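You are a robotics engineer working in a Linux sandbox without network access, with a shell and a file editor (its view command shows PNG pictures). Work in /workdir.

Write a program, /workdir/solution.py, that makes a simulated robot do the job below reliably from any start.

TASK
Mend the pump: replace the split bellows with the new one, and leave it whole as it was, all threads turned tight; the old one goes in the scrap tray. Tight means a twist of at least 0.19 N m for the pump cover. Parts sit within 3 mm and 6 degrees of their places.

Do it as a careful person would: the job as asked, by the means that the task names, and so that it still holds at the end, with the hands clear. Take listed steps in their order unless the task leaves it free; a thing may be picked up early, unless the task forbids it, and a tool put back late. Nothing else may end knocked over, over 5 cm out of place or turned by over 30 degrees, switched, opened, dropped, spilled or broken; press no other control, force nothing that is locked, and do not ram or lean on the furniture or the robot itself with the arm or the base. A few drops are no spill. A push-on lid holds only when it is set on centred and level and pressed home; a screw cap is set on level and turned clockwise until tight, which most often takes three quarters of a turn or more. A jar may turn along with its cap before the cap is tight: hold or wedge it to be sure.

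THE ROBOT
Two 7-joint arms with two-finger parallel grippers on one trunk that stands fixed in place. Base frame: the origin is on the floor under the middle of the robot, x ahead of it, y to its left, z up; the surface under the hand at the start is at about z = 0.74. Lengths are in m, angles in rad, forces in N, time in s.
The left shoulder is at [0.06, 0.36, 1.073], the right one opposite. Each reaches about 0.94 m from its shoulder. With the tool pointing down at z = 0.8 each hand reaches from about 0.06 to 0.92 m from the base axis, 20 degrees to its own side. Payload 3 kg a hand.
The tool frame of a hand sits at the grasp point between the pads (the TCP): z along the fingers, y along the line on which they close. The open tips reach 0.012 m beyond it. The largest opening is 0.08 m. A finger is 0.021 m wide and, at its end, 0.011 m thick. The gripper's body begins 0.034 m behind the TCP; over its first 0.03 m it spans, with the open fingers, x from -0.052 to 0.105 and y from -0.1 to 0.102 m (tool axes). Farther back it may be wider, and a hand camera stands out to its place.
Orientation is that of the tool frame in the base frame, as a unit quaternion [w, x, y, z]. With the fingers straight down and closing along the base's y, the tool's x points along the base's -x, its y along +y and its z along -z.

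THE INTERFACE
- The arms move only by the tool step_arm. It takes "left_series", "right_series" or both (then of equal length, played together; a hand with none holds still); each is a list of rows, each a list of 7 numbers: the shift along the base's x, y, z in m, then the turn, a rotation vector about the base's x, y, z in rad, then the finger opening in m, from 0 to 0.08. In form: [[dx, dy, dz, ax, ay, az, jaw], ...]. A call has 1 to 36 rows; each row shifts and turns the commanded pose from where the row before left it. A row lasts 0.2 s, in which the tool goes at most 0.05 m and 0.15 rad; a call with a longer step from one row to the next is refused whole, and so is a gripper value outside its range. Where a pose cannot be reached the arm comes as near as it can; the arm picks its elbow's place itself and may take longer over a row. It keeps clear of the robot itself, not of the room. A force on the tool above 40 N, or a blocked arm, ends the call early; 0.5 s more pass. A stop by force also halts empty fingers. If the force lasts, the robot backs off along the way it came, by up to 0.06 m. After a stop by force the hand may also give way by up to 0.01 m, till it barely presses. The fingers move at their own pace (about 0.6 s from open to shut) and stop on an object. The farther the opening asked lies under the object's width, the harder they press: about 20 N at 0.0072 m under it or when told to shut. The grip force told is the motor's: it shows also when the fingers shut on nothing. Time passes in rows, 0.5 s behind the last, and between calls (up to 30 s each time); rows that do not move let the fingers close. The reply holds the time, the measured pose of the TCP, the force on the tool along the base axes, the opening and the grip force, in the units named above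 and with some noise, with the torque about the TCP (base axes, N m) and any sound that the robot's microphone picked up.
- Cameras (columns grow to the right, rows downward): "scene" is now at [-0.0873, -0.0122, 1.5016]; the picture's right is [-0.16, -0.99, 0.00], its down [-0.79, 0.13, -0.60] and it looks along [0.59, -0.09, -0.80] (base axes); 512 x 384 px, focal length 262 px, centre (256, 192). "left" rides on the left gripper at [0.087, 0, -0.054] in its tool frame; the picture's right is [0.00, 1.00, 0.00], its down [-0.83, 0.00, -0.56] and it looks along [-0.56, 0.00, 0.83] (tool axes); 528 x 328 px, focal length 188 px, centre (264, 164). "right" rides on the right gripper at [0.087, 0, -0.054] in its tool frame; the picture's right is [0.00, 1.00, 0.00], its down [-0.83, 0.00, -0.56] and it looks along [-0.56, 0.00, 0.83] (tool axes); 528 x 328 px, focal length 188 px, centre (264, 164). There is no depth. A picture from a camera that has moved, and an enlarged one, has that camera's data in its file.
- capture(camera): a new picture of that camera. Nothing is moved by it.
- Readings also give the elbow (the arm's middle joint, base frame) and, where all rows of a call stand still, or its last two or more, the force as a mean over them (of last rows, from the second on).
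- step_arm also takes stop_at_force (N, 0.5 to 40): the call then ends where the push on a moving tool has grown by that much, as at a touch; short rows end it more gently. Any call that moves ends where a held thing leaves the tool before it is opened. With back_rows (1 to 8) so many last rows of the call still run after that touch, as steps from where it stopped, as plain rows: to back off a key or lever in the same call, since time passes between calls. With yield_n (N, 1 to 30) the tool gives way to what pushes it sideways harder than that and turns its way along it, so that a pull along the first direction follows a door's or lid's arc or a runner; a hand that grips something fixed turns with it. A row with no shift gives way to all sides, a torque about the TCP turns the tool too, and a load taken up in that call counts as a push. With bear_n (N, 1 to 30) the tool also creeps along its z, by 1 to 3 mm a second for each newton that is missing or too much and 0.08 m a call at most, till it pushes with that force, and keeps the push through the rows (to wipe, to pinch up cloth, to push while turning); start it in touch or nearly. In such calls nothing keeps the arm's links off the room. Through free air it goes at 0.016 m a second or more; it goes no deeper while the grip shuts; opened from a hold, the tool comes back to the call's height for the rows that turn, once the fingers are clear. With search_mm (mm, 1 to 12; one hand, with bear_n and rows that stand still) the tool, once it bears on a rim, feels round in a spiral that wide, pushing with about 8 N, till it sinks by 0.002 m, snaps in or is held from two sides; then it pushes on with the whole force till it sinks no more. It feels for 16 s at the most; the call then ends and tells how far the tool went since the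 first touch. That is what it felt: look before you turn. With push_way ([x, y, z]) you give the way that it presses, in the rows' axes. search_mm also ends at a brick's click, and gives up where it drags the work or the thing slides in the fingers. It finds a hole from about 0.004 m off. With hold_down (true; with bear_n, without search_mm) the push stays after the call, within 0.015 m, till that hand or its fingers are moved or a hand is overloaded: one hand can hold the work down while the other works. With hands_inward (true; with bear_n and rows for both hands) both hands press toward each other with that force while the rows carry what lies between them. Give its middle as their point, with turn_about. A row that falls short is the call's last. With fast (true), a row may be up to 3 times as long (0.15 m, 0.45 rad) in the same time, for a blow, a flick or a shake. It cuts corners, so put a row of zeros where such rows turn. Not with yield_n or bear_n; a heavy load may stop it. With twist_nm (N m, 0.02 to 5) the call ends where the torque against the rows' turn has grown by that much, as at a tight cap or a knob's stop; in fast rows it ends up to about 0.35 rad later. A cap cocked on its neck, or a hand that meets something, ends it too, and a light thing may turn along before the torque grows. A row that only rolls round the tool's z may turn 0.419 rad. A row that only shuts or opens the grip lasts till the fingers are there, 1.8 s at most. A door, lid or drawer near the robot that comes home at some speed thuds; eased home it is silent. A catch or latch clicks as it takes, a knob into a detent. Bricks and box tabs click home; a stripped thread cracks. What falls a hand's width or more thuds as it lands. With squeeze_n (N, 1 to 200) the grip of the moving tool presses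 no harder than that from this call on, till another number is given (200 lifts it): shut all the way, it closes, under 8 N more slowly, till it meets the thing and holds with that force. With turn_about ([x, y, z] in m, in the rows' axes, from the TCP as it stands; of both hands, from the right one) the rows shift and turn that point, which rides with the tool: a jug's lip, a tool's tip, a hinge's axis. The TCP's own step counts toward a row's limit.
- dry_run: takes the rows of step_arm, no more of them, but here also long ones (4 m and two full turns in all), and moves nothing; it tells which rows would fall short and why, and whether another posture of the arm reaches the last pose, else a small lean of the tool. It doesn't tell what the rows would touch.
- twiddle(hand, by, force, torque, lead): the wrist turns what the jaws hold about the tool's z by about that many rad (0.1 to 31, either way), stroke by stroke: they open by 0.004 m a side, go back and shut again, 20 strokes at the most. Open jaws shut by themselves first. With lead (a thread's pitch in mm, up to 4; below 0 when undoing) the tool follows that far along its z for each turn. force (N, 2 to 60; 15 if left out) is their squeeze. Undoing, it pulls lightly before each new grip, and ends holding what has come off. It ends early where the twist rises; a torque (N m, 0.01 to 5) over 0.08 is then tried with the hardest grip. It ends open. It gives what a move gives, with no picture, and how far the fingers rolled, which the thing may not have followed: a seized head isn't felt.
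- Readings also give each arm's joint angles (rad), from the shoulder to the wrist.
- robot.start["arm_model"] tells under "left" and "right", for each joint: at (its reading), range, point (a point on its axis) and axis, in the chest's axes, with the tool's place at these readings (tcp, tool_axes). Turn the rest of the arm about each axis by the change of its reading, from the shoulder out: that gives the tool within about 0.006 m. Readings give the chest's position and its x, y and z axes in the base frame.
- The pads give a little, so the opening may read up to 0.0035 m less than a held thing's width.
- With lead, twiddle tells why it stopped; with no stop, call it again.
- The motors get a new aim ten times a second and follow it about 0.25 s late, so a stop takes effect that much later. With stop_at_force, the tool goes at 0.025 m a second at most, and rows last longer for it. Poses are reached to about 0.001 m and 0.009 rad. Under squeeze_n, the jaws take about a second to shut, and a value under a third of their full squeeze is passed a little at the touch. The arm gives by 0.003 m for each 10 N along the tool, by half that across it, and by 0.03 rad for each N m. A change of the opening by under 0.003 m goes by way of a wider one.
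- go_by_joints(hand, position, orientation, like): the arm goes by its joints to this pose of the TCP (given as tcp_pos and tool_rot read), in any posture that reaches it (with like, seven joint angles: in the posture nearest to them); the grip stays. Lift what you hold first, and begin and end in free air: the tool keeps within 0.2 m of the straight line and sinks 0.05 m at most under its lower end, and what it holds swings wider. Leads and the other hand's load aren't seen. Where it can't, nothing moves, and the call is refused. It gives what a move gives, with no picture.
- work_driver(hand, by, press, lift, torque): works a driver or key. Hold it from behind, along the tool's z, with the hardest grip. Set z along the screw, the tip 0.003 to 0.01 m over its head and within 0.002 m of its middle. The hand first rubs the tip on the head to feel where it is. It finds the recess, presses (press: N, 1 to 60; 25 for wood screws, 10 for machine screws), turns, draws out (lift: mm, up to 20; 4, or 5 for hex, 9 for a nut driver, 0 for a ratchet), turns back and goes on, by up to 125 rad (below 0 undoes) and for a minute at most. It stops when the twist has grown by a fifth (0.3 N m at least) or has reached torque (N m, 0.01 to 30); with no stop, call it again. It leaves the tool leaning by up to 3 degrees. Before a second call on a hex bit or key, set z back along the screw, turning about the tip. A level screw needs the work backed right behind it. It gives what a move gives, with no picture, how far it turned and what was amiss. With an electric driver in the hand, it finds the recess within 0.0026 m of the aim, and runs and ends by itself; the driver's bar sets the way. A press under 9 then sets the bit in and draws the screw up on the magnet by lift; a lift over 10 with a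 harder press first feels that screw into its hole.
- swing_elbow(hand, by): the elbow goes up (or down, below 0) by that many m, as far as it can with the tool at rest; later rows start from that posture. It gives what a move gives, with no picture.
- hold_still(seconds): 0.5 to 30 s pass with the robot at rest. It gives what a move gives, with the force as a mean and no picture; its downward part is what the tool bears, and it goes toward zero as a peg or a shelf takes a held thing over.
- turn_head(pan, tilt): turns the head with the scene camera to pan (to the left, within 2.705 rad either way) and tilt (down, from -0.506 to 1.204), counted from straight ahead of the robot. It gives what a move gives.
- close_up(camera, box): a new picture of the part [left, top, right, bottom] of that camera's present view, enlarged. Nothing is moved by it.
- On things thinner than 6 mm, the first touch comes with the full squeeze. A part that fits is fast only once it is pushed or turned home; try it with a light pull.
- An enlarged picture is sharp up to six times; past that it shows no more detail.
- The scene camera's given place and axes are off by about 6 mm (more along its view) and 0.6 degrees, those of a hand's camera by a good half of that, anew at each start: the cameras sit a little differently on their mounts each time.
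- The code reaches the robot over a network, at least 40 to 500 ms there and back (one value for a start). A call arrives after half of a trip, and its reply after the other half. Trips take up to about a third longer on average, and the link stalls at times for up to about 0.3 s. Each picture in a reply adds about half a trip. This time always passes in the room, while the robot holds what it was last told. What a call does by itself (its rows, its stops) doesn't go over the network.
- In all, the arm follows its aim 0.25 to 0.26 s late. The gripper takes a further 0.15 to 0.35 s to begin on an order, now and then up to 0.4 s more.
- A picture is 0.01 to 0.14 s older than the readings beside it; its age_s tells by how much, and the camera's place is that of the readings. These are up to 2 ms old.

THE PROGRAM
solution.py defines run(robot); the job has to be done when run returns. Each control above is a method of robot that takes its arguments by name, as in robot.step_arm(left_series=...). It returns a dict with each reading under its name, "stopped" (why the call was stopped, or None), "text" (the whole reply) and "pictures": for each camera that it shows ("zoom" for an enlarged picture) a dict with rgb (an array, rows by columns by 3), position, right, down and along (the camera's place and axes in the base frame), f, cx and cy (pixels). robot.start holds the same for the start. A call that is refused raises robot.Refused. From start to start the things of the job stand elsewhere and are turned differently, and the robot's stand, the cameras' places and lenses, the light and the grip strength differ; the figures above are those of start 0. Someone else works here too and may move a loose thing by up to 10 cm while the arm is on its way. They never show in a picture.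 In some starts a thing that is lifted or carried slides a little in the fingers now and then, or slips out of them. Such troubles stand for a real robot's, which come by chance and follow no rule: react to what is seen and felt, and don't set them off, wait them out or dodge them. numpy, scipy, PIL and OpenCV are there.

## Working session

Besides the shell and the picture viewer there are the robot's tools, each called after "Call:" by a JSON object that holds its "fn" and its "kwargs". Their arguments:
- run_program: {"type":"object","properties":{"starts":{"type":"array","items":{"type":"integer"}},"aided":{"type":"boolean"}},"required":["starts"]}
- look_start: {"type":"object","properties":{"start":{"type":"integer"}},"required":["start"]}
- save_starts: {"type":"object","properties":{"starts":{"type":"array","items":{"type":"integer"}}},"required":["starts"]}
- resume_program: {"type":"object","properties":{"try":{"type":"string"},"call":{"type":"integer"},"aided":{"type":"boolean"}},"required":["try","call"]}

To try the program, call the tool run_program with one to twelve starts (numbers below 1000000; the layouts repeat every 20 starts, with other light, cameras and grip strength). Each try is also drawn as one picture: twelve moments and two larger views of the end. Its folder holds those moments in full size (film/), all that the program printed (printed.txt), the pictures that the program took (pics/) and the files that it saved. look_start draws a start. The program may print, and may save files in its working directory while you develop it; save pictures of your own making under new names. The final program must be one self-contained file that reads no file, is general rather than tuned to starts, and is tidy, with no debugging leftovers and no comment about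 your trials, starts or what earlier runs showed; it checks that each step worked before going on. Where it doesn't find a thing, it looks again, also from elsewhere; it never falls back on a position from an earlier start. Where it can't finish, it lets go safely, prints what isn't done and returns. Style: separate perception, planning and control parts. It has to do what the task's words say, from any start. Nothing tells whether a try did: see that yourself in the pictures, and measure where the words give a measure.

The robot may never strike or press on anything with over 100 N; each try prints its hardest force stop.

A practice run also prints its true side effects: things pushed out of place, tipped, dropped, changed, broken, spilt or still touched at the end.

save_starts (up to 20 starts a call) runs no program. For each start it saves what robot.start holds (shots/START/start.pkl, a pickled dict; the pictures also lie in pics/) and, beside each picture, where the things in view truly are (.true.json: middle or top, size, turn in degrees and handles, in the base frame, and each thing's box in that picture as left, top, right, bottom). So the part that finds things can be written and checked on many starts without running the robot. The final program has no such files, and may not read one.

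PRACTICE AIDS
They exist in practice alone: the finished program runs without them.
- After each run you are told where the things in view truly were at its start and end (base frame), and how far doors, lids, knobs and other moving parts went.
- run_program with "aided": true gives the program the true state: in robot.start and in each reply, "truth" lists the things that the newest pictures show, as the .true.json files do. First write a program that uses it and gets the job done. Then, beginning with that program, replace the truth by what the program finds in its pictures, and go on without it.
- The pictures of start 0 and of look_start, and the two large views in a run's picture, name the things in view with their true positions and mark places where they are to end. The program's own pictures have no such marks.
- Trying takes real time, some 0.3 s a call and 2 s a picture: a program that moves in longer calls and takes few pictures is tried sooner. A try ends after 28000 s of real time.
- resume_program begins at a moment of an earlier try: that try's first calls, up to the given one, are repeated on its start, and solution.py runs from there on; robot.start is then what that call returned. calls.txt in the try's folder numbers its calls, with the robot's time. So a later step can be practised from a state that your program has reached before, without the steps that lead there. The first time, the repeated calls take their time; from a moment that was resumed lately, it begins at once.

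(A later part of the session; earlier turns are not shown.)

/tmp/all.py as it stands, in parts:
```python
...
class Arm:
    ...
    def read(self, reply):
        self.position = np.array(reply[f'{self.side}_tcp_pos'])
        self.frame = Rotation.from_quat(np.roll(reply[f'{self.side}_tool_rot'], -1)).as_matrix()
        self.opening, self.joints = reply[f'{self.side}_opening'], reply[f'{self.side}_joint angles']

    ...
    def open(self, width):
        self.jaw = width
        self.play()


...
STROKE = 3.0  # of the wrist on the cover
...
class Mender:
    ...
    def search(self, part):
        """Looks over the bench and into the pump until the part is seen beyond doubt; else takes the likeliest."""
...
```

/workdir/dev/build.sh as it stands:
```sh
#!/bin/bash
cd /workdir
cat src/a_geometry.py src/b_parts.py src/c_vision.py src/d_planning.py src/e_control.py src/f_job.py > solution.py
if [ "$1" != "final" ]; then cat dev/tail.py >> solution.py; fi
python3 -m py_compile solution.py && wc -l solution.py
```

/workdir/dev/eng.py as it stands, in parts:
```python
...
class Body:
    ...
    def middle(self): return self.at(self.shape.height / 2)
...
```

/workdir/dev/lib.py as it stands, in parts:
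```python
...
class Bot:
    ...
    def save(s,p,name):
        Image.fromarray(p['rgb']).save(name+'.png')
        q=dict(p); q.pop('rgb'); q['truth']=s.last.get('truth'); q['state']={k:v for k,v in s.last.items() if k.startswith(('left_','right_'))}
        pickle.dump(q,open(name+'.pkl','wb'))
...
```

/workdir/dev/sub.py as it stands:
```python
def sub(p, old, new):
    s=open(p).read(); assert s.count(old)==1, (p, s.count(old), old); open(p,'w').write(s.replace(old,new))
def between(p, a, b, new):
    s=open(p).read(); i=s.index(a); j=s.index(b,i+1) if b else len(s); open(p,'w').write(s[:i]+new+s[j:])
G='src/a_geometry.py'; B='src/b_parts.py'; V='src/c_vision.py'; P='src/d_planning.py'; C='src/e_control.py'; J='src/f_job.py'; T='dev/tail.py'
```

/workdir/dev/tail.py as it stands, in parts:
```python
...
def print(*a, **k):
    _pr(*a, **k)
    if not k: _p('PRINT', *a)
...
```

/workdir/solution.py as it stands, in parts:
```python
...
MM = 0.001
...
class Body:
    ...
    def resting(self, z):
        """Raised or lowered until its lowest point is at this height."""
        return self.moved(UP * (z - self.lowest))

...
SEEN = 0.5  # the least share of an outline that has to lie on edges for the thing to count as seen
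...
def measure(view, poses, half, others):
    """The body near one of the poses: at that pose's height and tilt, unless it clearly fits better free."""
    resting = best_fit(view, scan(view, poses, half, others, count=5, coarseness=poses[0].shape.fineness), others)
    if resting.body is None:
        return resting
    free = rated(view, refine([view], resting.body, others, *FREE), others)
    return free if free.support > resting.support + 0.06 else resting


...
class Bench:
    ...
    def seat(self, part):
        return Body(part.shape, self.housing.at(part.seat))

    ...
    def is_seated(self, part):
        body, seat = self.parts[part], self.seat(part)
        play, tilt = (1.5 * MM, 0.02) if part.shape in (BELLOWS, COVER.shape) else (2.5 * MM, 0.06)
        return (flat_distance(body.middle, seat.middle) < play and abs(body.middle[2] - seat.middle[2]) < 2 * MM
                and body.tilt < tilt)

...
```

```bash
cd /workdir; python3 - <<'EOF'
import glob,re,collections,numpy as np
mid={'new bellows':28,'pressure plate':42,'vent valve':57.5,'valve spring':64,'pump button':68.25,'pump cover':69.25,'split bellows':28}
G=collections.defaultdict(list)
for f in sorted(glob.glob('runs/0[34]*/log.txt')):
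    L=open(f).read().split('\n')
    for i,l in enumerate(L):
        m=re.search(r"colour (.*) \[.* housing \((\S+) (\S+) (\S+) ",l)
        k=re.search(r"-> find \(\[(\S+), (\S+), (\S+)\], 'tilt (\d+)",L[i-1])
        if m and k:
            d=(np.array(k.groups()[:3],float)-np.array(m.groups()[1:],float))*1000; d[2]-=mid[m.group(1)]
            if np.hypot(*d[:2])<4 and int(k.group(4))<3 and abs(d[2])<4: G[m.group(1)].append(d[2])
for p,v in G.items(): print(p,len(v),np.percentile(v,[0,3,50,90,97,100]).round(1))
EOF
for r in 044_start28 047_start3 047_start10; do echo $r; awk '/PUT_IN new bellows/{f=1} f' runs/$r/log.txt | grep -A1 -E "> find.*0\.(77|79|80|81|82)" | grep -v "^--" | paste - - | sed -E "s/.*find \(\[([^]]*)\].*truth', (\[[^]]*\]).*colour ([a-z ]*) \[.*housing \((.*) tilt.*/\3: \1  truth \2 housing \4/" | cut -c1-120; done
```

```text
pump cover 165 [-0.9 -0.5  0.1  0.2  0.4  0.6]
pump button 78 [-0.2 -0.1  0.1  0.8  1.   1.1]
valve spring 104 [-2.5 -1.1  0.   0.7  0.7  3.8]
vent valve 85 [-0.9 -0.3 -0.   0.4  0.7  0.9]
pressure plate 78 [-0.3 -0.1  0.6  1.   1.2  1.2]
split bellows 40 [-0.  -0.   0.   0.8  0.8  0.9]
new bellows 46 [-0.2 -0.2  0.4  0.8  1.   1.4]
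044_start28
new bellows: 0.4782, -0.1192, 0.7777  truth [0.479, -0.119, 0.778] housing 0.4787 -0.1195 0.7493
new bellows: 0.4782, -0.1189, 0.7777  truth [0.479, -0.119, 0.778] housing 0.4785 -0.1192 0.7493
pressure plate: 0.4784, -0.119, 0.7915  truth [0.479, -0.119, 0.792] housing 0.4787 -0.1192 0.7493
vent valve: 0.4776, -0.1195, 0.8071  truth [0.478, -0.119, 0.807] housing 0.4786 -0.1193 0.7493
valve spring: 0.4789, -0.1186, 0.8131  truth [0.479, -0.119, 0.814] housing 0.4785 -0.1194 0.7493
pump button: 0.4782, -0.121, 0.8179  truth [0.479, -0.121, 0.818] housing 0.4790 -0.1200 0.7493
pump cover: 0.4784, -0.1203, 0.8187  truth [0.479, -0.12, 0.819] housing 0.4786 -0.1205 0.7493
pump cover: 0.4785, -0.1203, 0.8187  truth [0.479, -0.12, 0.819] housing 0.4786 -0.1205 0.7493
pump cover: 0.4785, -0.1204, 0.8136  truth [0.479, -0.12, 0.814] housing 0.4786 -0.1205 0.7493
047_start3
new bellows: 0.6328, -0.0694, 0.7789  truth [0.632, -0.07, 0.778] housing 0.6328 -0.0693 0.7495
pressure plate: 0.6332, -0.0691, 0.7925  truth [0.633, -0.069, 0.792] housing 0.6325 -0.0694 0.7495
vent valve: 0.6329, -0.0686, 0.8077  truth [0.633, -0.069, 0.807] housing 0.6326 -0.0694 0.7495
valve spring: 0.632, -0.07, 0.8141  truth [0.632, -0.07, 0.814] housing 0.6327 -0.0695 0.7495
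pump button: 0.6332, -0.0686, 0.8185  truth [0.633, -0.068, 0.818] housing 0.6328 -0.0697 0.7495
pump cover: 0.6323, -0.0696, 0.8192  truth [0.632, -0.07, 0.819] housing 0.6325 -0.0698 0.7495
pump cover: 0.6325, -0.0698, 0.8192  truth [0.632, -0.07, 0.819] housing 0.6328 -0.0700 0.7495
pump cover: 0.6316, -0.0702, 0.8142  truth [0.631, -0.07, 0.814] housing 0.6328 -0.0700 0.7495
047_start10
new bellows: 0.6291, -0.0702, 0.7787  truth [0.629, -0.07, 0.778] housing 0.6299 -0.0699 0.7508
pressure plate: 0.6297, -0.0696, 0.7929  truth [0.63, -0.07, 0.792] housing 0.6296 -0.0695 0.7508
vent valve: 0.6291, -0.0701, 0.8079  truth [0.629, -0.07, 0.807] housing 0.6294 -0.0699 0.7508
valve spring: 0.63, -0.0693, 0.8144  truth [0.631, -0.07, 0.814] housing 0.6295 -0.0695 0.7508
pump button: 0.6292, -0.0694, 0.8191  truth [0.63, -0.07, 0.818] housing 0.6296 -0.0697 0.7508
pump cover: 0.6292, -0.069, 0.82  truth [0.63, -0.069, 0.819] housing 0.6292 -0.0691 0.7508
pump cover: 0.6292, -0.069, 0.82  truth [0.63, -0.069, 0.819] housing 0.6292 -0.0691 0.7508
pump cover: 0.6277, -0.0696, 0.815  truth [0.628, -0.07, 0.814] housing 0.6292 -0.0691 0.7508
```

```bash
cd /workdir; cat > /tmp/p.py <<'EOF'
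exec(open('/workdir/dev/sub.py').read())
sub(V,"""    if resting.body is None:
        return resting
    free = rated""","""    if resting.body is None or (resting.body.shape.gleam and resting.support >= SEEN):  # a gleam tells no distance
        return resting
    free = rated""")
sub(P,"abs(body.middle[2] - seat.middle[2]) < 2 * MM\n","abs(body.middle[2] - seat.middle[2]) < 2.4 * MM\n")
EOF
python3 /tmp/p.py; python3 /tmp/r.py | grep -v near; dev/build.sh final; awk 'length>120' solution.py
```

```text
calibrated [12, 14, 16, 18, 20] (0.6299 -0.0695 0.7903 t0) 0.7 [ 4.5  1.5 -0.4 -0.6  3.3 -0.9]
290 pressure plate (0.6300 -0.0697 0.7921 t0) 0.91 off [-0.4 -0.6  0. ] resting [-0.4 -0.6  0. ] 0.91 True
316 vent valve (0.6307 -0.0689 0.8076 t0) 0.85 off [0.1 0.3 0. ] resting [0.1 0.3 0. ] 0.85 True
341 valve spring (0.6306 -0.0687 0.8141 t0) 0.59 off [-0.1  0.5  0. ] resting [-0.1  0.5  0. ] 0.59 True
344 valve spring (0.6306 -0.0682 0.8141 t0) 0.58 off [0.  0.8 0. ] resting [0.  0.8 0. ] 0.58 True
374 vent valve (0.6305 -0.0684 0.8076 t0) 0.84 off [-0.3  0.4  0. ] resting [-0.3  0.4  0. ] 0.84 True
402 valve spring (0.6310 -0.0688 0.8141 t0) 0.58 off [0.5 0.1 0. ] resting [0.5 0.1 0. ] 0.58 True
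405 valve spring (0.6307 -0.0690 0.8141 t0) 0.58 off [ 0.  -0.1  0. ] resting [ 0.  -0.1  0. ] 0.58 True
437 vent valve (0.6307 -0.0691 0.8076 t0) 0.86 off [ 0.2 -0.2  0. ] resting [ 0.2 -0.2  0. ] 0.86 True
462 valve spring (0.6300 -0.0691 0.8141 t0) 0.58 off [-0.5 -0.   0. ] resting [-0.5 -0.   0. ] 0.58 True
1658 solution.py
```

```bash
cd /workdir; cp solution.py dev/final_v5.py; rm -rf dev/src_v5; cp -r src dev/src_v5; grep -c "DEV" solution.py
```

```text
0
```

Call:
{"fn": "run_program", "kwargs": {"starts": [44,45,46,47,48,49,50,51,52,53]}}

```text
start 44: the program ran to its end; ended at 598 s after 433 calls; force stops 0; side effects: none; picture: runs/050_start44/film.png
truly, at the start (base frame, m): new bellows middle [0.763, 0.125, 0.763], turned 122.0 degrees; pump button middle [0.63, -0.07, 0.818], turned -90.0 degrees; pump cover middle [0.63, -0.07, 0.814], turned -90.0 degrees; scrap tray top [0.564, 0.165, 0.744], turned -114.0 degrees; pump lid housing middle [0.62, -0.07, 0.779], turned -90.0 degrees; scrap tray middle [0.564, 0.165, 0.755], turned -114.0 degrees
truly, at the end (base frame, m): new bellows middle [0.63, -0.069, 0.778], turned 123.0 degrees; pump button middle [0.628, -0.069, 0.818], turned -89.0 degrees; pump cover middle [0.628, -0.069, 0.814], turned -23.0 degrees; split bellows middle [0.564, 0.166, 0.767], turned -89.0 degrees; scrap tray top [0.564, 0.165, 0.744], turned -114.0 degrees; spare stopper middle [0.6, -0.6, 0.755], turned 90.0 degrees; cream spares box left inner wall middle [0.607, -0.722, 0.741], turned to 0.0 degrees (shut 90.0, open 0.0); cream spares box left front ear middle [0.524, -0.797, 0.741], turned to -0.0 degrees (shut 90.0, open 0.0); cream spares box left wall top middle [0.607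, -0.754, 0.741], turned to 0.0 degrees (shut 90.0, open 0.0)
truly, parts that move: cream spares box left inner wall turns from 90 (shut) to 0 (open) degrees: 0 at the start, 0 to 0 on the way, 0 at the end; cream spares box left front ear turns from 90 (shut) to 0 (open) degrees: -0 at the start, -0 to -0 on the way, -0 at the end; cream spares box left back ear turns from 90 (shut) to 0 (open) degrees: 0 at the start, 0 to 0 on the way, 0 at the end; cream spares box left outer wall turns from 90 (shut) to 0 (open) degrees: -0 at the start, -0 to -0 on the way, -0 at the end; cream spares box left lid wing turns from 90 (shut) to 0 (open) degrees: 0 at the start, 0 to 0 on the way, 0 at the end; cream spares box left wall top turns from 90 (shut) to 0 (open) degrees: 0 at the start, 0 to 0 on the way, 0 at the end
The pump is mended.

start 45: the program ran to its end; ended at 682 s after 462 calls; force stops 0; side effects: none; picture: runs/050_start45/film.png
truly, at the start (base frame, m): new bellows middle [0.781, 0.104, 0.763], turned 33.0 degrees; pump button middle [0.53, -0.12, 0.818], turned -90.0 degrees; pump cover middle [0.53, -0.12, 0.814], turned -90.0 degrees; scrap tray top [0.537, 0.073, 0.744], turned -83.0 degrees; scrap tray middle [0.537, 0.073, 0.755], turned -83.0 degrees; pump lid housing middle [0.52, -0.12, 0.779], turned -90.0 degrees; leaflet middle [0.884, -0.209, 0.873], turned -85.0 degrees; spare stopper middle [0.5, -0.65, 0.755], turned 90.0 degrees
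truly, at the end (base frame, m): new bellows middle [0.533, -0.121, 0.778], turned 33.0 degrees; pump button middle [0.532, -0.119, 0.818], turned -86.0 degrees; pump cover middle [0.531, -0.12, 0.814], turned -24.0 degrees; split bellows middle [0.535, 0.074, 0.767], turned -89.0 degrees; scrap tray top [0.537, 0.073, 0.744], turned -83.0 degrees; spare stopper middle [0.5, -0.65, 0.755], turned 90.0 degrees; cream spares box left inner wall middle [0.507, -0.772, 0.741], turned to 0.0 degrees (shut 90.0, open 0.0); cream spares box left wall top middle [0.507, -0.804, 0.741], turned to 0.0 degrees (shut 90.0, open 0.0)
truly, parts that move: cream spares box left inner wall turns from 90 (shut) to 0 (open) degrees: 0 at the start, 0 to 0 on the way, 0 at the end; cream spares box left back ear turns from 90 (shut) to 0 (open) degrees: 0 at the start, 0 to 0 on the way, 0 at the end; cream spares box left outer wall turns from 90 (shut) to 0 (open) degrees: -0 at the start, -0 to -0 on the way, -0 at the end; cream spares box left lid wing turns from 90 (shut) to 0 (open) degrees: 0 at the start, 0 to 0 on the way, 0 at the end; cream spares box left front ear turns from 90 (shut) to 0 (open) degrees: -0 at the start, -0 to -0 on the way, -0 at the end; cream spares box left wall top turns from 90 (shut) to 0 (open) degrees: 0 at the start, 0 to 0 on the way, 0 at the end
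Once more: the pressure plate is not before the fingers.
The pump is mended.

start 46: the program ran to its end; ended at 650 s after 471 calls; force stops 0; side effects: none; picture: runs/050_start46/film.png
truly, at the start (base frame, m): new bellows middle [0.68, 0.187, 0.763], turned 58.0 degrees; pump button middle [0.53, -0.07, 0.818], turned -90.0 degrees; pump cover middle [0.53, -0.07, 0.814], turned -90.0 degrees; scrap tray top [0.462, 0.201, 0.744], turned -102.0 degrees; scrap tray middle [0.462, 0.201, 0.755], turned -102.0 degrees; pump lid housing middle [0.52, -0.07, 0.779], turned -90.0 degrees; leaflet middle [0.894, 0.025, 0.873], turned -86.0 degrees
truly, at the end (base frame, m): new bellows middle [0.53, -0.069, 0.778], turned 58.0 degrees; pump button middle [0.53, -0.068, 0.818], turned -88.0 degrees; pump cover middle [0.529, -0.069, 0.814], turned -24.0 degrees; split bellows middle [0.462, 0.201, 0.767], turned -90.0 degrees; scrap tray top [0.462, 0.201, 0.744], turned -102.0 degrees; spare stopper middle [0.5, -0.6, 0.755], turned 90.0 degrees; cream spares box left inner wall middle [0.507, -0.722, 0.741], turned to 0.0 degrees (shut 90.0, open 0.0); cream spares box left wall top middle [0.507, -0.754, 0.741], turned to 0.0 degrees (shut 90.0, open 0.0); scrap tray middle [0.462, 0.201, 0.755], turned -102.0 degrees; cream spares box left front ear middle [0.424, -0.797, 0.741], turned to -0.0 degrees (shut 90.0, open 0.0); cream spares box left outer wall middle [0.507, -0.787, 0.741], turned to -0.0 degrees (shut 90.0, open 0.0)
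truly, parts that move: cream spares box left inner wall turns from 90 (shut) to 0 (open) degrees: 0 at the start, 0 to 0 on the way, 0 at the end; cream spares box left front ear turns from 90 (shut) to 0 (open) degrees: -0 at the start, -0 to -0 on the way, -0 at the end; cream spares box left outer wall turns from 90 (shut) to 0 (open) degrees: -0 at the start, -0 to -0 on the way, -0 at the end; cream spares box left back ear turns from 90 (shut) to 0 (open) degrees: 0 at the start, 0 to 0 on the way, 0 at the end; cream spares box left lid wing turns from 90 (shut) to 0 (open) degrees: 0 at the start, 0 to 0 on the way, 0 at the end; cream spares box left wall top turns from 90 (shut) to 0 (open) degrees: 0 at the start, 0 to 0 on the way, 0 at the end
The pump is mended.

start 47: the program ran to its end; ended at 602 s after 415 calls; force stops 0; side effects: none; picture: runs/050_start47/film.png
truly, at the start (base frame, m): new bellows middle [0.603, 0.102, 0.763], turned -53.0 degrees; pump button middle [0.48, -0.17, 0.818], turned -90.0 degrees; pump cover middle [0.48, -0.17, 0.814], turned -90.0 degrees; scrap tray top [0.394, 0.06, 0.744], turned -92.0 degrees; scrap tray middle [0.394, 0.06, 0.755], turned -92.0 degrees; pump lid housing middle [0.47, -0.17, 0.779], turned -90.0 degrees; leaflet middle [0.806, -0.072, 0.873], turned -91.0 degrees
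truly, at the end (base frame, m): new bellows middle [0.48, -0.171, 0.778], turned -49.0 degrees; pump button middle [0.481, -0.172, 0.818], turned -90.0 degrees; pump cover middle [0.48, -0.171, 0.814], turned -25.0 degrees; split bellows middle [0.394, 0.06, 0.767], turned -90.0 degrees; scrap tray top [0.394, 0.06, 0.744], turned -92.0 degrees; spare stopper middle [0.45, -0.7, 0.755], turned 90.0 degrees; pump lid housing middle [0.47, -0.171, 0.779], turned -90.0 degrees
truly, parts that move: cream spares box left inner wall turns from 90 (shut) to 0 (open) degrees: 0 at the start, 0 to 0 on the way, 0 at the end; cream spares box left back ear turns from 90 (shut) to 0 (open) degrees: 0 at the start, 0 to 0 on the way, 0 at the end; cream spares box left outer wall turns from 90 (shut) to 0 (open) degrees: -0 at the start, -0 to -0 on the way, -0 at the end; cream spares box left lid wing turns from 90 (shut) to 0 (open) degrees: 0 at the start, 0 to 0 on the way, 0 at the end; cream spares box left front ear turns from 90 (shut) to 0 (open) degrees: -0 at the start, -0 to -0 on the way, -0 at the end
The pump is mended.

start 48: the program ran to its end; ended at 611 s after 404 calls; force stops 0; side effects: none; picture: runs/050_start48/film.png
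truly, at the start (base frame, m): new bellows middle [0.622, 0.04, 0.763], turned 38.0 degrees; pump button middle [0.48, -0.12, 0.818], turned -90.0 degrees; pump cover middle [0.48, -0.12, 0.814], turned -90.0 degrees; scrap tray top [0.437, 0.109, 0.744], turned -72.0 degrees; pump lid housing middle [0.47, -0.12, 0.779], turned -90.0 degrees; scrap tray middle [0.437, 0.109, 0.755], turned -72.0 degrees; leaflet middle [0.824, -0.194, 0.873], turned -84.0 degrees; spare stopper middle [0.45, -0.65, 0.755], turned 90.0 degrees
truly, at the end (base frame, m): new bellows middle [0.481, -0.119, 0.778], turned 37.0 degrees; pump button middle [0.48, -0.121, 0.818], turned -90.0 degrees; pump cover middle [0.48, -0.121, 0.814], turned -24.0 degrees; split bellows middle [0.437, 0.109, 0.767], turned -89.0 degrees; scrap tray top [0.437, 0.109, 0.744], turned -72.0 degrees; spare stopper middle [0.45, -0.65, 0.755], turned 90.0 degrees; cream spares box left inner wall middle [0.457, -0.772, 0.741], turned to 0.0 degrees (shut 90.0, open 0.0); cream spares box left wall top middle [0.457, -0.804, 0.741], turned to 0.0 degrees (shut 90.0, open 0.0)
truly, parts that move: cream spares box left inner wall turns from 90 (shut) to 0 (open) degrees: 0 at the start, 0 to 0 on the way, 0 at the end; cream spares box left wall top turns from 90 (shut) to 0 (open) degrees: 0 at the start, 0 to 0 on the way, 0 at the end; cream spares box left back ear turns from 90 (shut) to 0 (open) degrees: 0 at the start, 0 to 0 on the way, 0 at the end; cream spares box left outer wall turns from 90 (shut) to 0 (open) degrees: -0 at the start, -0 to -0 on the way, -0 at the end; cream spares box left lid wing turns from 90 (shut) to 0 (open) degrees: 0 at the start, 0 to 0 on the way, 0 at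 the end; cream spares box left front ear turns from 90 (shut) to 0 (open) degrees: -0 at the start, -0 to -0 on the way, -0 at the end
The pump is mended.

start 49: the program ran to its end; ended at 741 s after 436 calls; force stops 0; side effects: none; picture: runs/050_start49/film.png
truly, at the start (base frame, m): new bellows middle [0.644, 0.166, 0.763], turned 109.0 degrees; pump button middle [0.53, -0.02, 0.818], turned -90.0 degrees; pump cover middle [0.53, -0.02, 0.814], turned -90.0 degrees; scrap tray top [0.482, 0.26, 0.744], turned -90.0 degrees; scrap tray middle [0.482, 0.26, 0.755], turned -90.0 degrees; pump lid housing middle [0.52, -0.02, 0.779], turned -90.0 degrees; leaflet middle [0.876, -0.017, 0.873], turned -81.0 degrees
truly, at the end (base frame, m): new bellows middle [0.531, -0.02, 0.778], turned 109.0 degrees; pump button middle [0.531, -0.021, 0.818], turned -89.0 degrees; pump cover middle [0.53, -0.02, 0.814], turned -25.0 degrees; split bellows middle [0.482, 0.26, 0.767], turned -89.0 degrees; scrap tray top [0.482, 0.26, 0.744], turned -90.0 degrees; spare stopper middle [0.5, -0.55, 0.755], turned 90.0 degrees; cream spares box left inner wall middle [0.507, -0.672, 0.741], turned to 0.0 degrees (shut 90.0, open 0.0); cream spares box left wall top middle [0.507, -0.704, 0.741], turned to 0.0 degrees (shut 90.0, open 0.0); scrap tray middle [0.482, 0.26, 0.755], turned -90.0 degrees; cream spares box left front ear middle [0.424, -0.747, 0.741], turned to -0.0 degrees (shut 90.0, open 0.0); cream spares box left outer wall middle [0.507, -0.737, 0.741], turned to -0.0 degrees (shut 90.0, open 0.0); cream spares box left back ear middle [0.589, -0.747, 0.741], turned to 0.0 degrees (shut 90.0, open 0.0)
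truly, parts that move: cream spares box left inner wall turns from 90 (shut) to 0 (open) degrees: 0 at the start, 0 to 0 on the way, 0 at the end; cream spares box left wall top turns from 90 (shut) to 0 (open) degrees: 0 at the start, 0 to 0 on the way, 0 at the end; cream spares box left front ear turns from 90 (shut) to 0 (open) degrees: -0 at the start, -0 to -0 on the way, -0 at the end; cream spares box left outer wall turns from 90 (shut) to 0 (open) degrees: -0 at the start, -0 to -0 on the way, -0 at the end; cream spares box left back ear turns from 90 (shut) to 0 (open) degrees: 0 at the start, 0 to 0 on the way, 0 at the end; cream spares box left lid wing turns from 90 (shut) to 0 (open) degrees: 0 at the start, 0 to 0 on the way, 0 at the end
The pump is mended.

start 50: the program ran to its end; ended at 653 s after 456 calls; force stops 0; side effects: none; picture: runs/050_start50/film.png
truly, at the start (base frame, m): new bellows middle [0.745, 0.129, 0.763], turned 73.0 degrees; pump button middle [0.63, -0.07, 0.818], turned -90.0 degrees; pump cover middle [0.63, -0.07, 0.814], turned -90.0 degrees; scrap tray top [0.547, 0.101, 0.744], turned -168.0 degrees; scrap tray middle [0.547, 0.101, 0.755], turned -168.0 degrees; pump lid housing middle [0.62, -0.07, 0.779], turned -90.0 degrees
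truly, at the end (base frame, m): new bellows middle [0.631, -0.071, 0.778], turned 73.0 degrees; pump button middle [0.63, -0.07, 0.818], turned -90.0 degrees; pump cover middle [0.63, -0.07, 0.814], turned -23.0 degrees; split bellows middle [0.548, 0.102, 0.767], turned -90.0 degrees; scrap tray top [0.547, 0.101, 0.744], turned -168.0 degrees; spare stopper middle [0.6, -0.6, 0.755], turned 90.0 degrees; cream spares box left inner wall middle [0.607, -0.722, 0.741], turned to 0.0 degrees (shut 90.0, open 0.0); cream spares box left wall top middle [0.607, -0.754, 0.741], turned to 0.0 degrees (shut 90.0, open 0.0); cream spares box left front ear middle [0.524, -0.797, 0.741], turned to -0.0 degrees (shut 90.0, open 0.0)
truly, parts that move: cream spares box left inner wall turns from 90 (shut) to 0 (open) degrees: 0 at the start, 0 to 0 on the way, 0 at the end; cream spares box left wall top turns from 90 (shut) to 0 (open) degrees: 0 at the start, 0 to 0 on the way, 0 at the end; cream spares box left front ear turns from 90 (shut) to 0 (open) degrees: -0 at the start, -0 to -0 on the way, -0 at the end; cream spares box left back ear turns from 90 (shut) to 0 (open) degrees: 0 at the start, 0 to 0 on the way, 0 at the end; cream spares box left outer wall turns from 90 (shut) to 0 (open) degrees: -0 at the start, -0 to -0 on the way, -0 at the end; cream spares box left lid wing turns from 90 (shut) to 0 (open) degrees: 0 at the start, 0 to 0 on the way, 0 at the end
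Once more: the pressure plate is not before the fingers.
The pump is mended.

start 51: the program ran to its end; ended at 551 s after 403 calls; force stops 0; side effects: none; picture: runs/050_start51/film.png
truly, at the start (base frame, m): new bellows middle [0.582, 0.073, 0.763], turned 86.0 degrees; pump button middle [0.43, -0.07, 0.818], turned -90.0 degrees; pump cover middle [0.43, -0.07, 0.814], turned -90.0 degrees; scrap tray top [0.441, 0.125, 0.744], turned -84.0 degrees; scrap tray middle [0.441, 0.125, 0.755], turned -84.0 degrees; pump lid housing middle [0.42, -0.07, 0.779], turned -90.0 degrees; leaflet middle [0.794, -0.103, 0.873], turned -99.0 degrees
truly, at the end (base frame, m): new bellows middle [0.428, -0.07, 0.778], turned 86.0 degrees; pump button middle [0.428, -0.07, 0.818], turned -89.0 degrees; pump cover middle [0.428, -0.07, 0.814], turned -21.0 degrees; split bellows middle [0.442, 0.125, 0.767], turned -89.0 degrees; scrap tray top [0.441, 0.125, 0.744], turned -84.0 degrees; spare stopper middle [0.4, -0.6, 0.755], turned 90.0 degrees; cream spares box left inner wall middle [0.407, -0.722, 0.741], turned to 0.0 degrees (shut 90.0, open 0.0); cream spares box left wall top middle [0.407, -0.754, 0.741], turned to 0.0 degrees (shut 90.0, open 0.0); cream spares box left outer wall middle [0.407, -0.787, 0.741], turned to -0.0 degrees (shut 90.0, open 0.0); cream spares box left back ear middle [0.489, -0.797, 0.741], turned to 0.0 degrees (shut 90.0, open 0.0); cream spares box left front ear middle [0.324, -0.797, 0.741], turned to -0.0 degrees (shut 90.0, open 0.0)
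truly, parts that move: cream spares box left inner wall turns from 90 (shut) to 0 (open) degrees: 0 at the start, 0 to 0 on the way, 0 at the end; cream spares box left wall top turns from 90 (shut) to 0 (open) degrees: 0 at the start, 0 to 0 on the way, 0 at the end; cream spares box left outer wall turns from 90 (shut) to 0 (open) degrees: -0 at the start, -0 to -0 on the way, -0 at the end; cream spares box left back ear turns from 90 (shut) to 0 (open) degrees: 0 at the start, 0 to 0 on the way, 0 at the end; cream spares box left front ear turns from 90 (shut) to 0 (open) degrees: -0 at the start, -0 to -0 on the way, -0 at the end; cream spares box left lid wing turns from 90 (shut) to 0 (open) degrees: 0 at the start, 0 to 0 on the way, 0 at the end
The pump is mended.

start 52: the program ran to its end; ended at 656 s after 393 calls; force stops 0; side effects: none; picture: runs/050_start52/film.png
truly, at the start (base frame, m): new bellows middle [0.628, 0.131, 0.763], turned -11.0 degrees; pump button middle [0.53, -0.12, 0.818], turned -90.0 degrees; pump cover middle [0.53, -0.12, 0.814], turned -90.0 degrees; scrap tray top [0.46, 0.112, 0.744], turned -87.0 degrees; scrap tray middle [0.46, 0.112, 0.755], turned -87.0 degrees; pump lid housing middle [0.52, -0.12, 0.779], turned -90.0 degrees; leaflet middle [0.832, -0.102, 0.873], turned -90.0 degrees
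truly, at the end (base frame, m): new bellows middle [0.531, -0.121, 0.778], turned -11.0 degrees; pump button middle [0.53, -0.121, 0.818], turned -90.0 degrees; pump cover middle [0.531, -0.121, 0.814], turned -23.0 degrees; split bellows middle [0.457, 0.112, 0.767], turned -90.0 degrees; scrap tray top [0.46, 0.112, 0.744], turned -87.0 degrees; spare stopper middle [0.5, -0.65, 0.755], turned 90.0 degrees; cream spares box left inner wall middle [0.507, -0.772, 0.741], turned to 0.0 degrees (shut 90.0, open 0.0); cream spares box left wall top middle [0.507, -0.804, 0.741], turned to 0.0 degrees (shut 90.0, open 0.0)
truly, parts that move: cream spares box left inner wall turns from 90 (shut) to 0 (open) degrees: 0 at the start, 0 to 0 on the way, 0 at the end; cream spares box left wall top turns from 90 (shut) to 0 (open) degrees: 0 at the start, 0 to 0 on the way, 0 at the end; cream spares box left back ear turns from 90 (shut) to 0 (open) degrees: 0 at the start, 0 to 0 on the way, 0 at the end; cream spares box left outer wall turns from 90 (shut) to 0 (open) degrees: -0 at the start, -0 to -0 on the way, -0 at the end; cream spares box left lid wing turns from 90 (shut) to 0 (open) degrees: 0 at the start, 0 to 0 on the way, 0 at the end; cream spares box left front ear turns from 90 (shut) to 0 (open) degrees: -0 at the start, -0 to -0 on the way, -0 at the end
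The pump is mended.

start 53: the program ran to its end; ended at 698 s after 419 calls; force stops 0; side effects: none; picture: runs/050_start53/film.png
truly, at the start (base frame, m): new bellows middle [0.711, 0.213, 0.763], turned -61.0 degrees; pump button middle [0.63, -0.02, 0.818], turned -90.0 degrees; pump cover middle [0.63, -0.02, 0.814], turned -90.0 degrees; scrap tray top [0.523, 0.243, 0.744], turned -89.0 degrees; scrap tray middle [0.523, 0.243, 0.755], turned -89.0 degrees; pump lid housing middle [0.62, -0.02, 0.779], turned -90.0 degrees
truly, at the end (base frame, m): new bellows middle [0.631, -0.019, 0.778], turned -60.0 degrees; pump button middle [0.631, -0.018, 0.818], turned -88.0 degrees; pump cover middle [0.631, -0.019, 0.814], turned -23.0 degrees; split bellows middle [0.522, 0.242, 0.767], turned -89.0 degrees; scrap tray top [0.523, 0.243, 0.744], turned -89.0 degrees; spare stopper middle [0.6, -0.55, 0.755], turned 90.0 degrees; cream spares box left inner wall middle [0.607, -0.672, 0.741], turned to 0.0 degrees (shut 90.0, open 0.0); scrap tray middle [0.523, 0.243, 0.755], turned -89.0 degrees; cream spares box left front ear middle [0.524, -0.747, 0.741], turned to -0.0 degrees (shut 90.0, open 0.0); cream spares box left wall top middle [0.607, -0.704, 0.741], turned to 0.0 degrees (shut 90.0, open 0.0); cream spares box left outer wall middle [0.607, -0.737, 0.741], turned to -0.0 degrees (shut 90.0, open 0.0)
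truly, parts that move: cream spares box left inner wall turns from 90 (shut) to 0 (open) degrees: 0 at the start, 0 to 0 on the way, 0 at the end; cream spares box left front ear turns from 90 (shut) to 0 (open) degrees: -0 at the start, -0 to -0 on the way, -0 at the end; cream spares box left wall top turns from 90 (shut) to 0 (open) degrees: 0 at the start, 0 to 0 on the way, 0 at the end; cream spares box left outer wall turns from 90 (shut) to 0 (open) degrees: -0 at the start, -0 to -0 on the way, -0 at the end; cream spares box left back ear turns from 90 (shut) to 0 (open) degrees: 0 at the start, 0 to 0 on the way, 0 at the end; cream spares box left lid wing turns from 90 (shut) to 0 (open) degrees: 0 at the start, 0 to 0 on the way, 0 at the end
The pump is mended.
```

```bash
cd /workdir; python3 - <<'EOF'
import glob,re,collections,numpy as np
R=[];T=[]
names=['new bellows','pressure plate','vent valve','valve spring','pump button','cover0','cover1']
for f in sorted(glob.glob('runs/0[234]*/log.txt')):
    if f[5:8] in('046','047'): continue
    L=open(f).read().split('\n'); m_={};t_={};h_={}
    if not any('mended' in l for l in L): continue
    tight=False
    for i,l in enumerate(L):
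        if '] STROKE' in l and any('PUT_IN pump cover' in x for x in L[:i]): tight=True
        m=re.search(r"colour (.*) \[.* housing \((\S+) (\S+) (\S+) ",l)
        k=re.search(r"-> find \(\[(\S+), (\S+), (\S+)\], 'tilt (\d+)(?:.*truth', \[(\S+), (\S+),)?",L[i-1])
        if m and k:
            n=m.group(1); n=('cover1' if tight else 'cover0') if n=='pump cover' else n
            m_[n]=np.array(k.groups()[:2],float)*1000; h_[n]=np.array(m.groups()[1:3],float)*1000
            if k.group(5): t_[n]=np.array(k.groups()[4:6],float)*1000
    if all(n in m_ for n in names):
        R.append([m_[n]-h_[n] for n in names[:5]]+[m_['cover0']-h_['pump button'],m_['cover1']-m_['cover0']])
    if all(n in t_ for n in names): T.append([t_[n]-t_['cover0'] for n in names])
R=np.array(R);T=np.array(T)
print(len(R),'measured: part - housing; cover0 - housing before; cover1 - cover0')
for n,a,s in zip(names,R.mean(0),R.std(0)): print('  ',n,a.round(2),s.round(2))
print(len(T),'true, from cover0')
for n,a,s in zip(names,T.mean(0),T.std(0)): print('  ',n,a.round(2),s.round(2))
EOF
```

```text
36 measured: part - housing; cover0 - housing before; cover1 - cover0
   new bellows [ 0.12 -0.02] [0.49 0.44]
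   pressure plate [-0.06  0.09] [0.63 0.45]
   vent valve [-0.16  0.12] [0.62 0.64]
   valve spring [0.12 0.26] [0.76 0.54]
   pump button [-0.04  0.08] [0.63 0.86]
   cover0 [-0.06  0.05] [0.52 0.51]
   cover1 [-0.16  0.23] [0.59 0.62]
15 true, from cover0
   new bellows [ 0.07 -0.13] [0.93 0.72]
   pressure plate [0.07 0.33] [0.77 0.6 ]
   vent valve [-0.27  0.33] [0.68 0.94]
   valve spring [-0.07  0.  ] [0.85 0.73]
   pump button [0.07 0.2 ] [1.   0.75]
   cover0 [0. 0.] [0. 0.]
   cover1 [-0.53  0.2 ] [0.62 0.75]
```

```bash
cd /workdir && cmp solution.py dev/final_v5.py && echo same && wc -l solution.py && python -c "import ast;ast.parse(open('solution.py').read());print('parses')" && grep -nE "open\(|pickle|truth|imwrite|\.save\(|start ?[0-9]|trial|TODO|debug" solution.py; ls; ls -d tries/050* runs/050* 2>/dev/null; find . -maxdepth 2 -name "050*" | head -20
```

```text
same
1658 solution.py
parses
1143:    def open(self, width):
1461:        self.arm.open(load.hold.opening)
1489:            arm.open(part.holds[0].opening)
1572:            arm.open(hold.opening)
1579:        arm.open(hold.opening)
1642:                self.arm.open(self.load.hold.opening)
__pycache__
all_scene.png
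dev
m1.png
m2.png
pics
r_button.png
r_cover.png
r_housing.png
r_new.png
r_plate.png
r_spring.png
r_valve.png
runs
shots
solution.py
src
start0
runs/050_start44
runs/050_start45
runs/050_start46
runs/050_start47
runs/050_start48
runs/050_start49
runs/050_start50
runs/050_start51
runs/050_start52
runs/050_start53
./runs/050_start52
./runs/050_start46
./runs/050_start51
./runs/050_start45
./runs/050_start50
./runs/050_start44
./runs/050_start48
./runs/050_start47
./runs/050_start49
./runs/050_start53
```

```bash
cd /workdir && ls runs/050_start45 runs/050_start45/film; for s in 44 45 46 47 48 49 50 51 52 53; do echo "== $s"; cat runs/050_start$s/printed.txt | head -20; done
```

```text
runs/050_start45:
calls.txt
film
film.png
pics
printed.txt
solution.py

runs/050_start45/film:
00_0s.png
01_30s.png
02_52s.png
03_86s.png
04_125s.png
05_164s.png
06_226s.png
07_282s.png
08_396s.png
09_545s.png
10_605s.png
11_682s.png
== 44
The pump is mended.
== 45
Once more: the pressure plate is not before the fingers.
The pump is mended.
== 46
The pump is mended.
== 47
The pump is mended.
== 48
The pump is mended.
== 49
The pump is mended.
== 50
Once more: the pressure plate is not before the fingers.
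The pump is mended.
== 51
The pump is mended.
== 52
The pump is mended.
== 53
The pump is mended.
```

View /workdir/runs/050_start45/film.png

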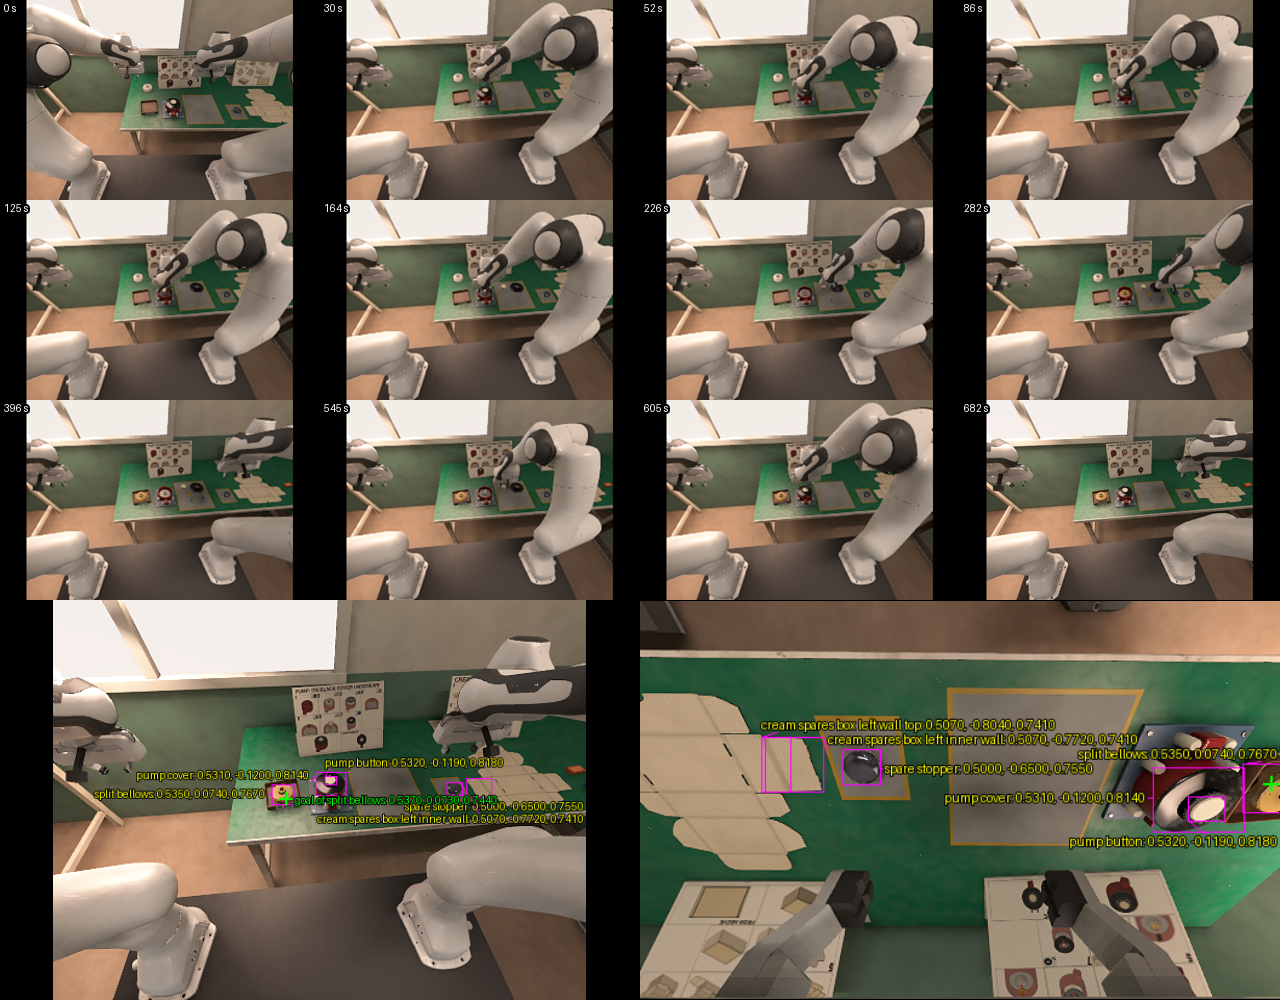

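View /workdir/runs/050_start50/film.png

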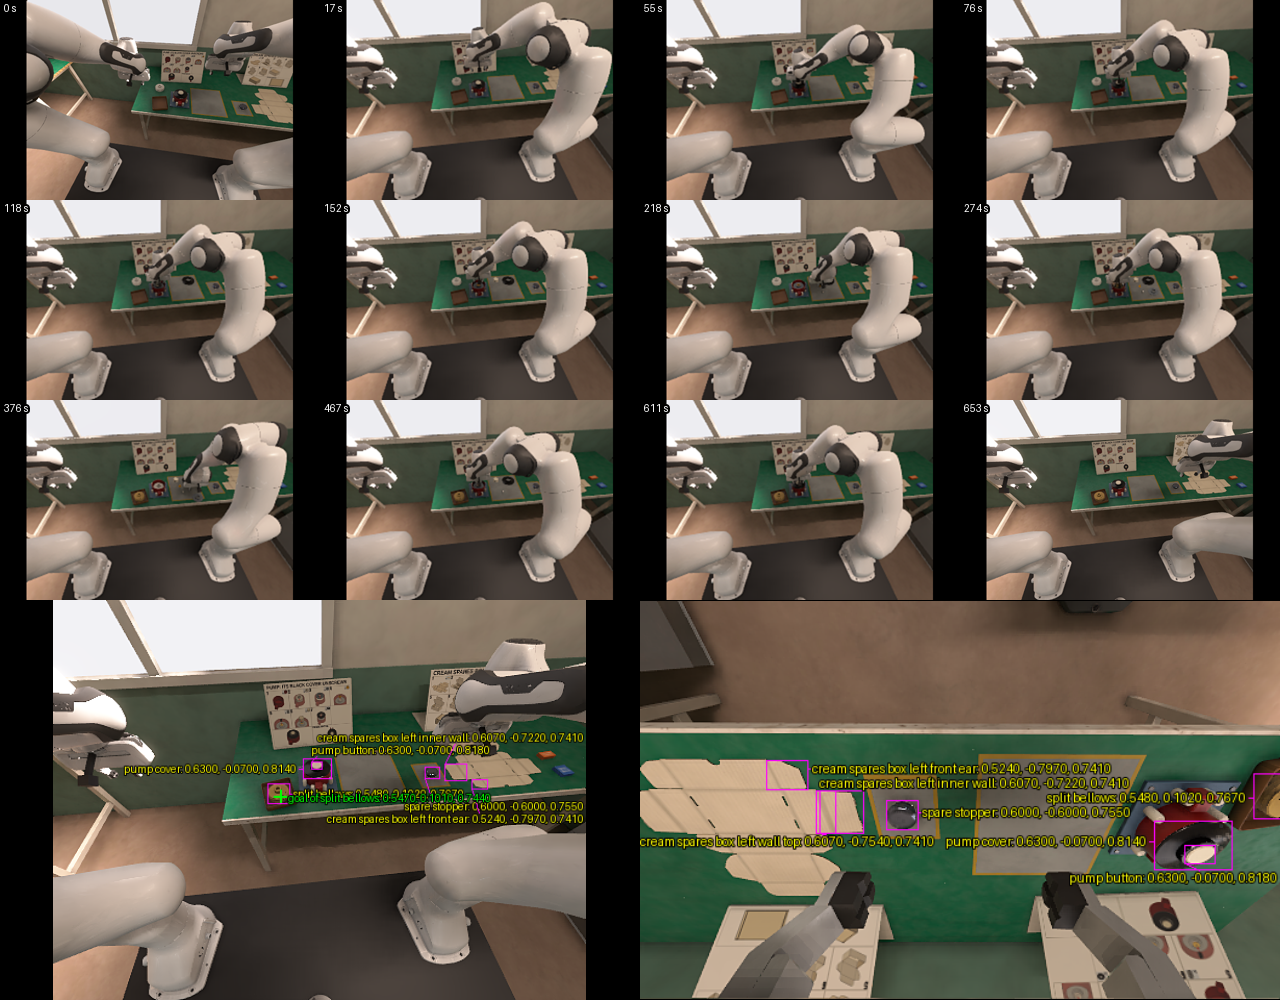

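```bash
cd /workdir && python - <<'E'
from PIL import Image
ss=[44,46,47,48,49,51,52,53]
M=Image.new('RGB',(1280,1600))
for i,s in enumerate(ss):
    im=Image.open(f'runs/050_start{s}/film.png').crop((640,600,1280,1000))
    M.paste(im,((i%2)*640,(i//2)*400))
M.save('m2.png')
E
```

```text
(no output)
```

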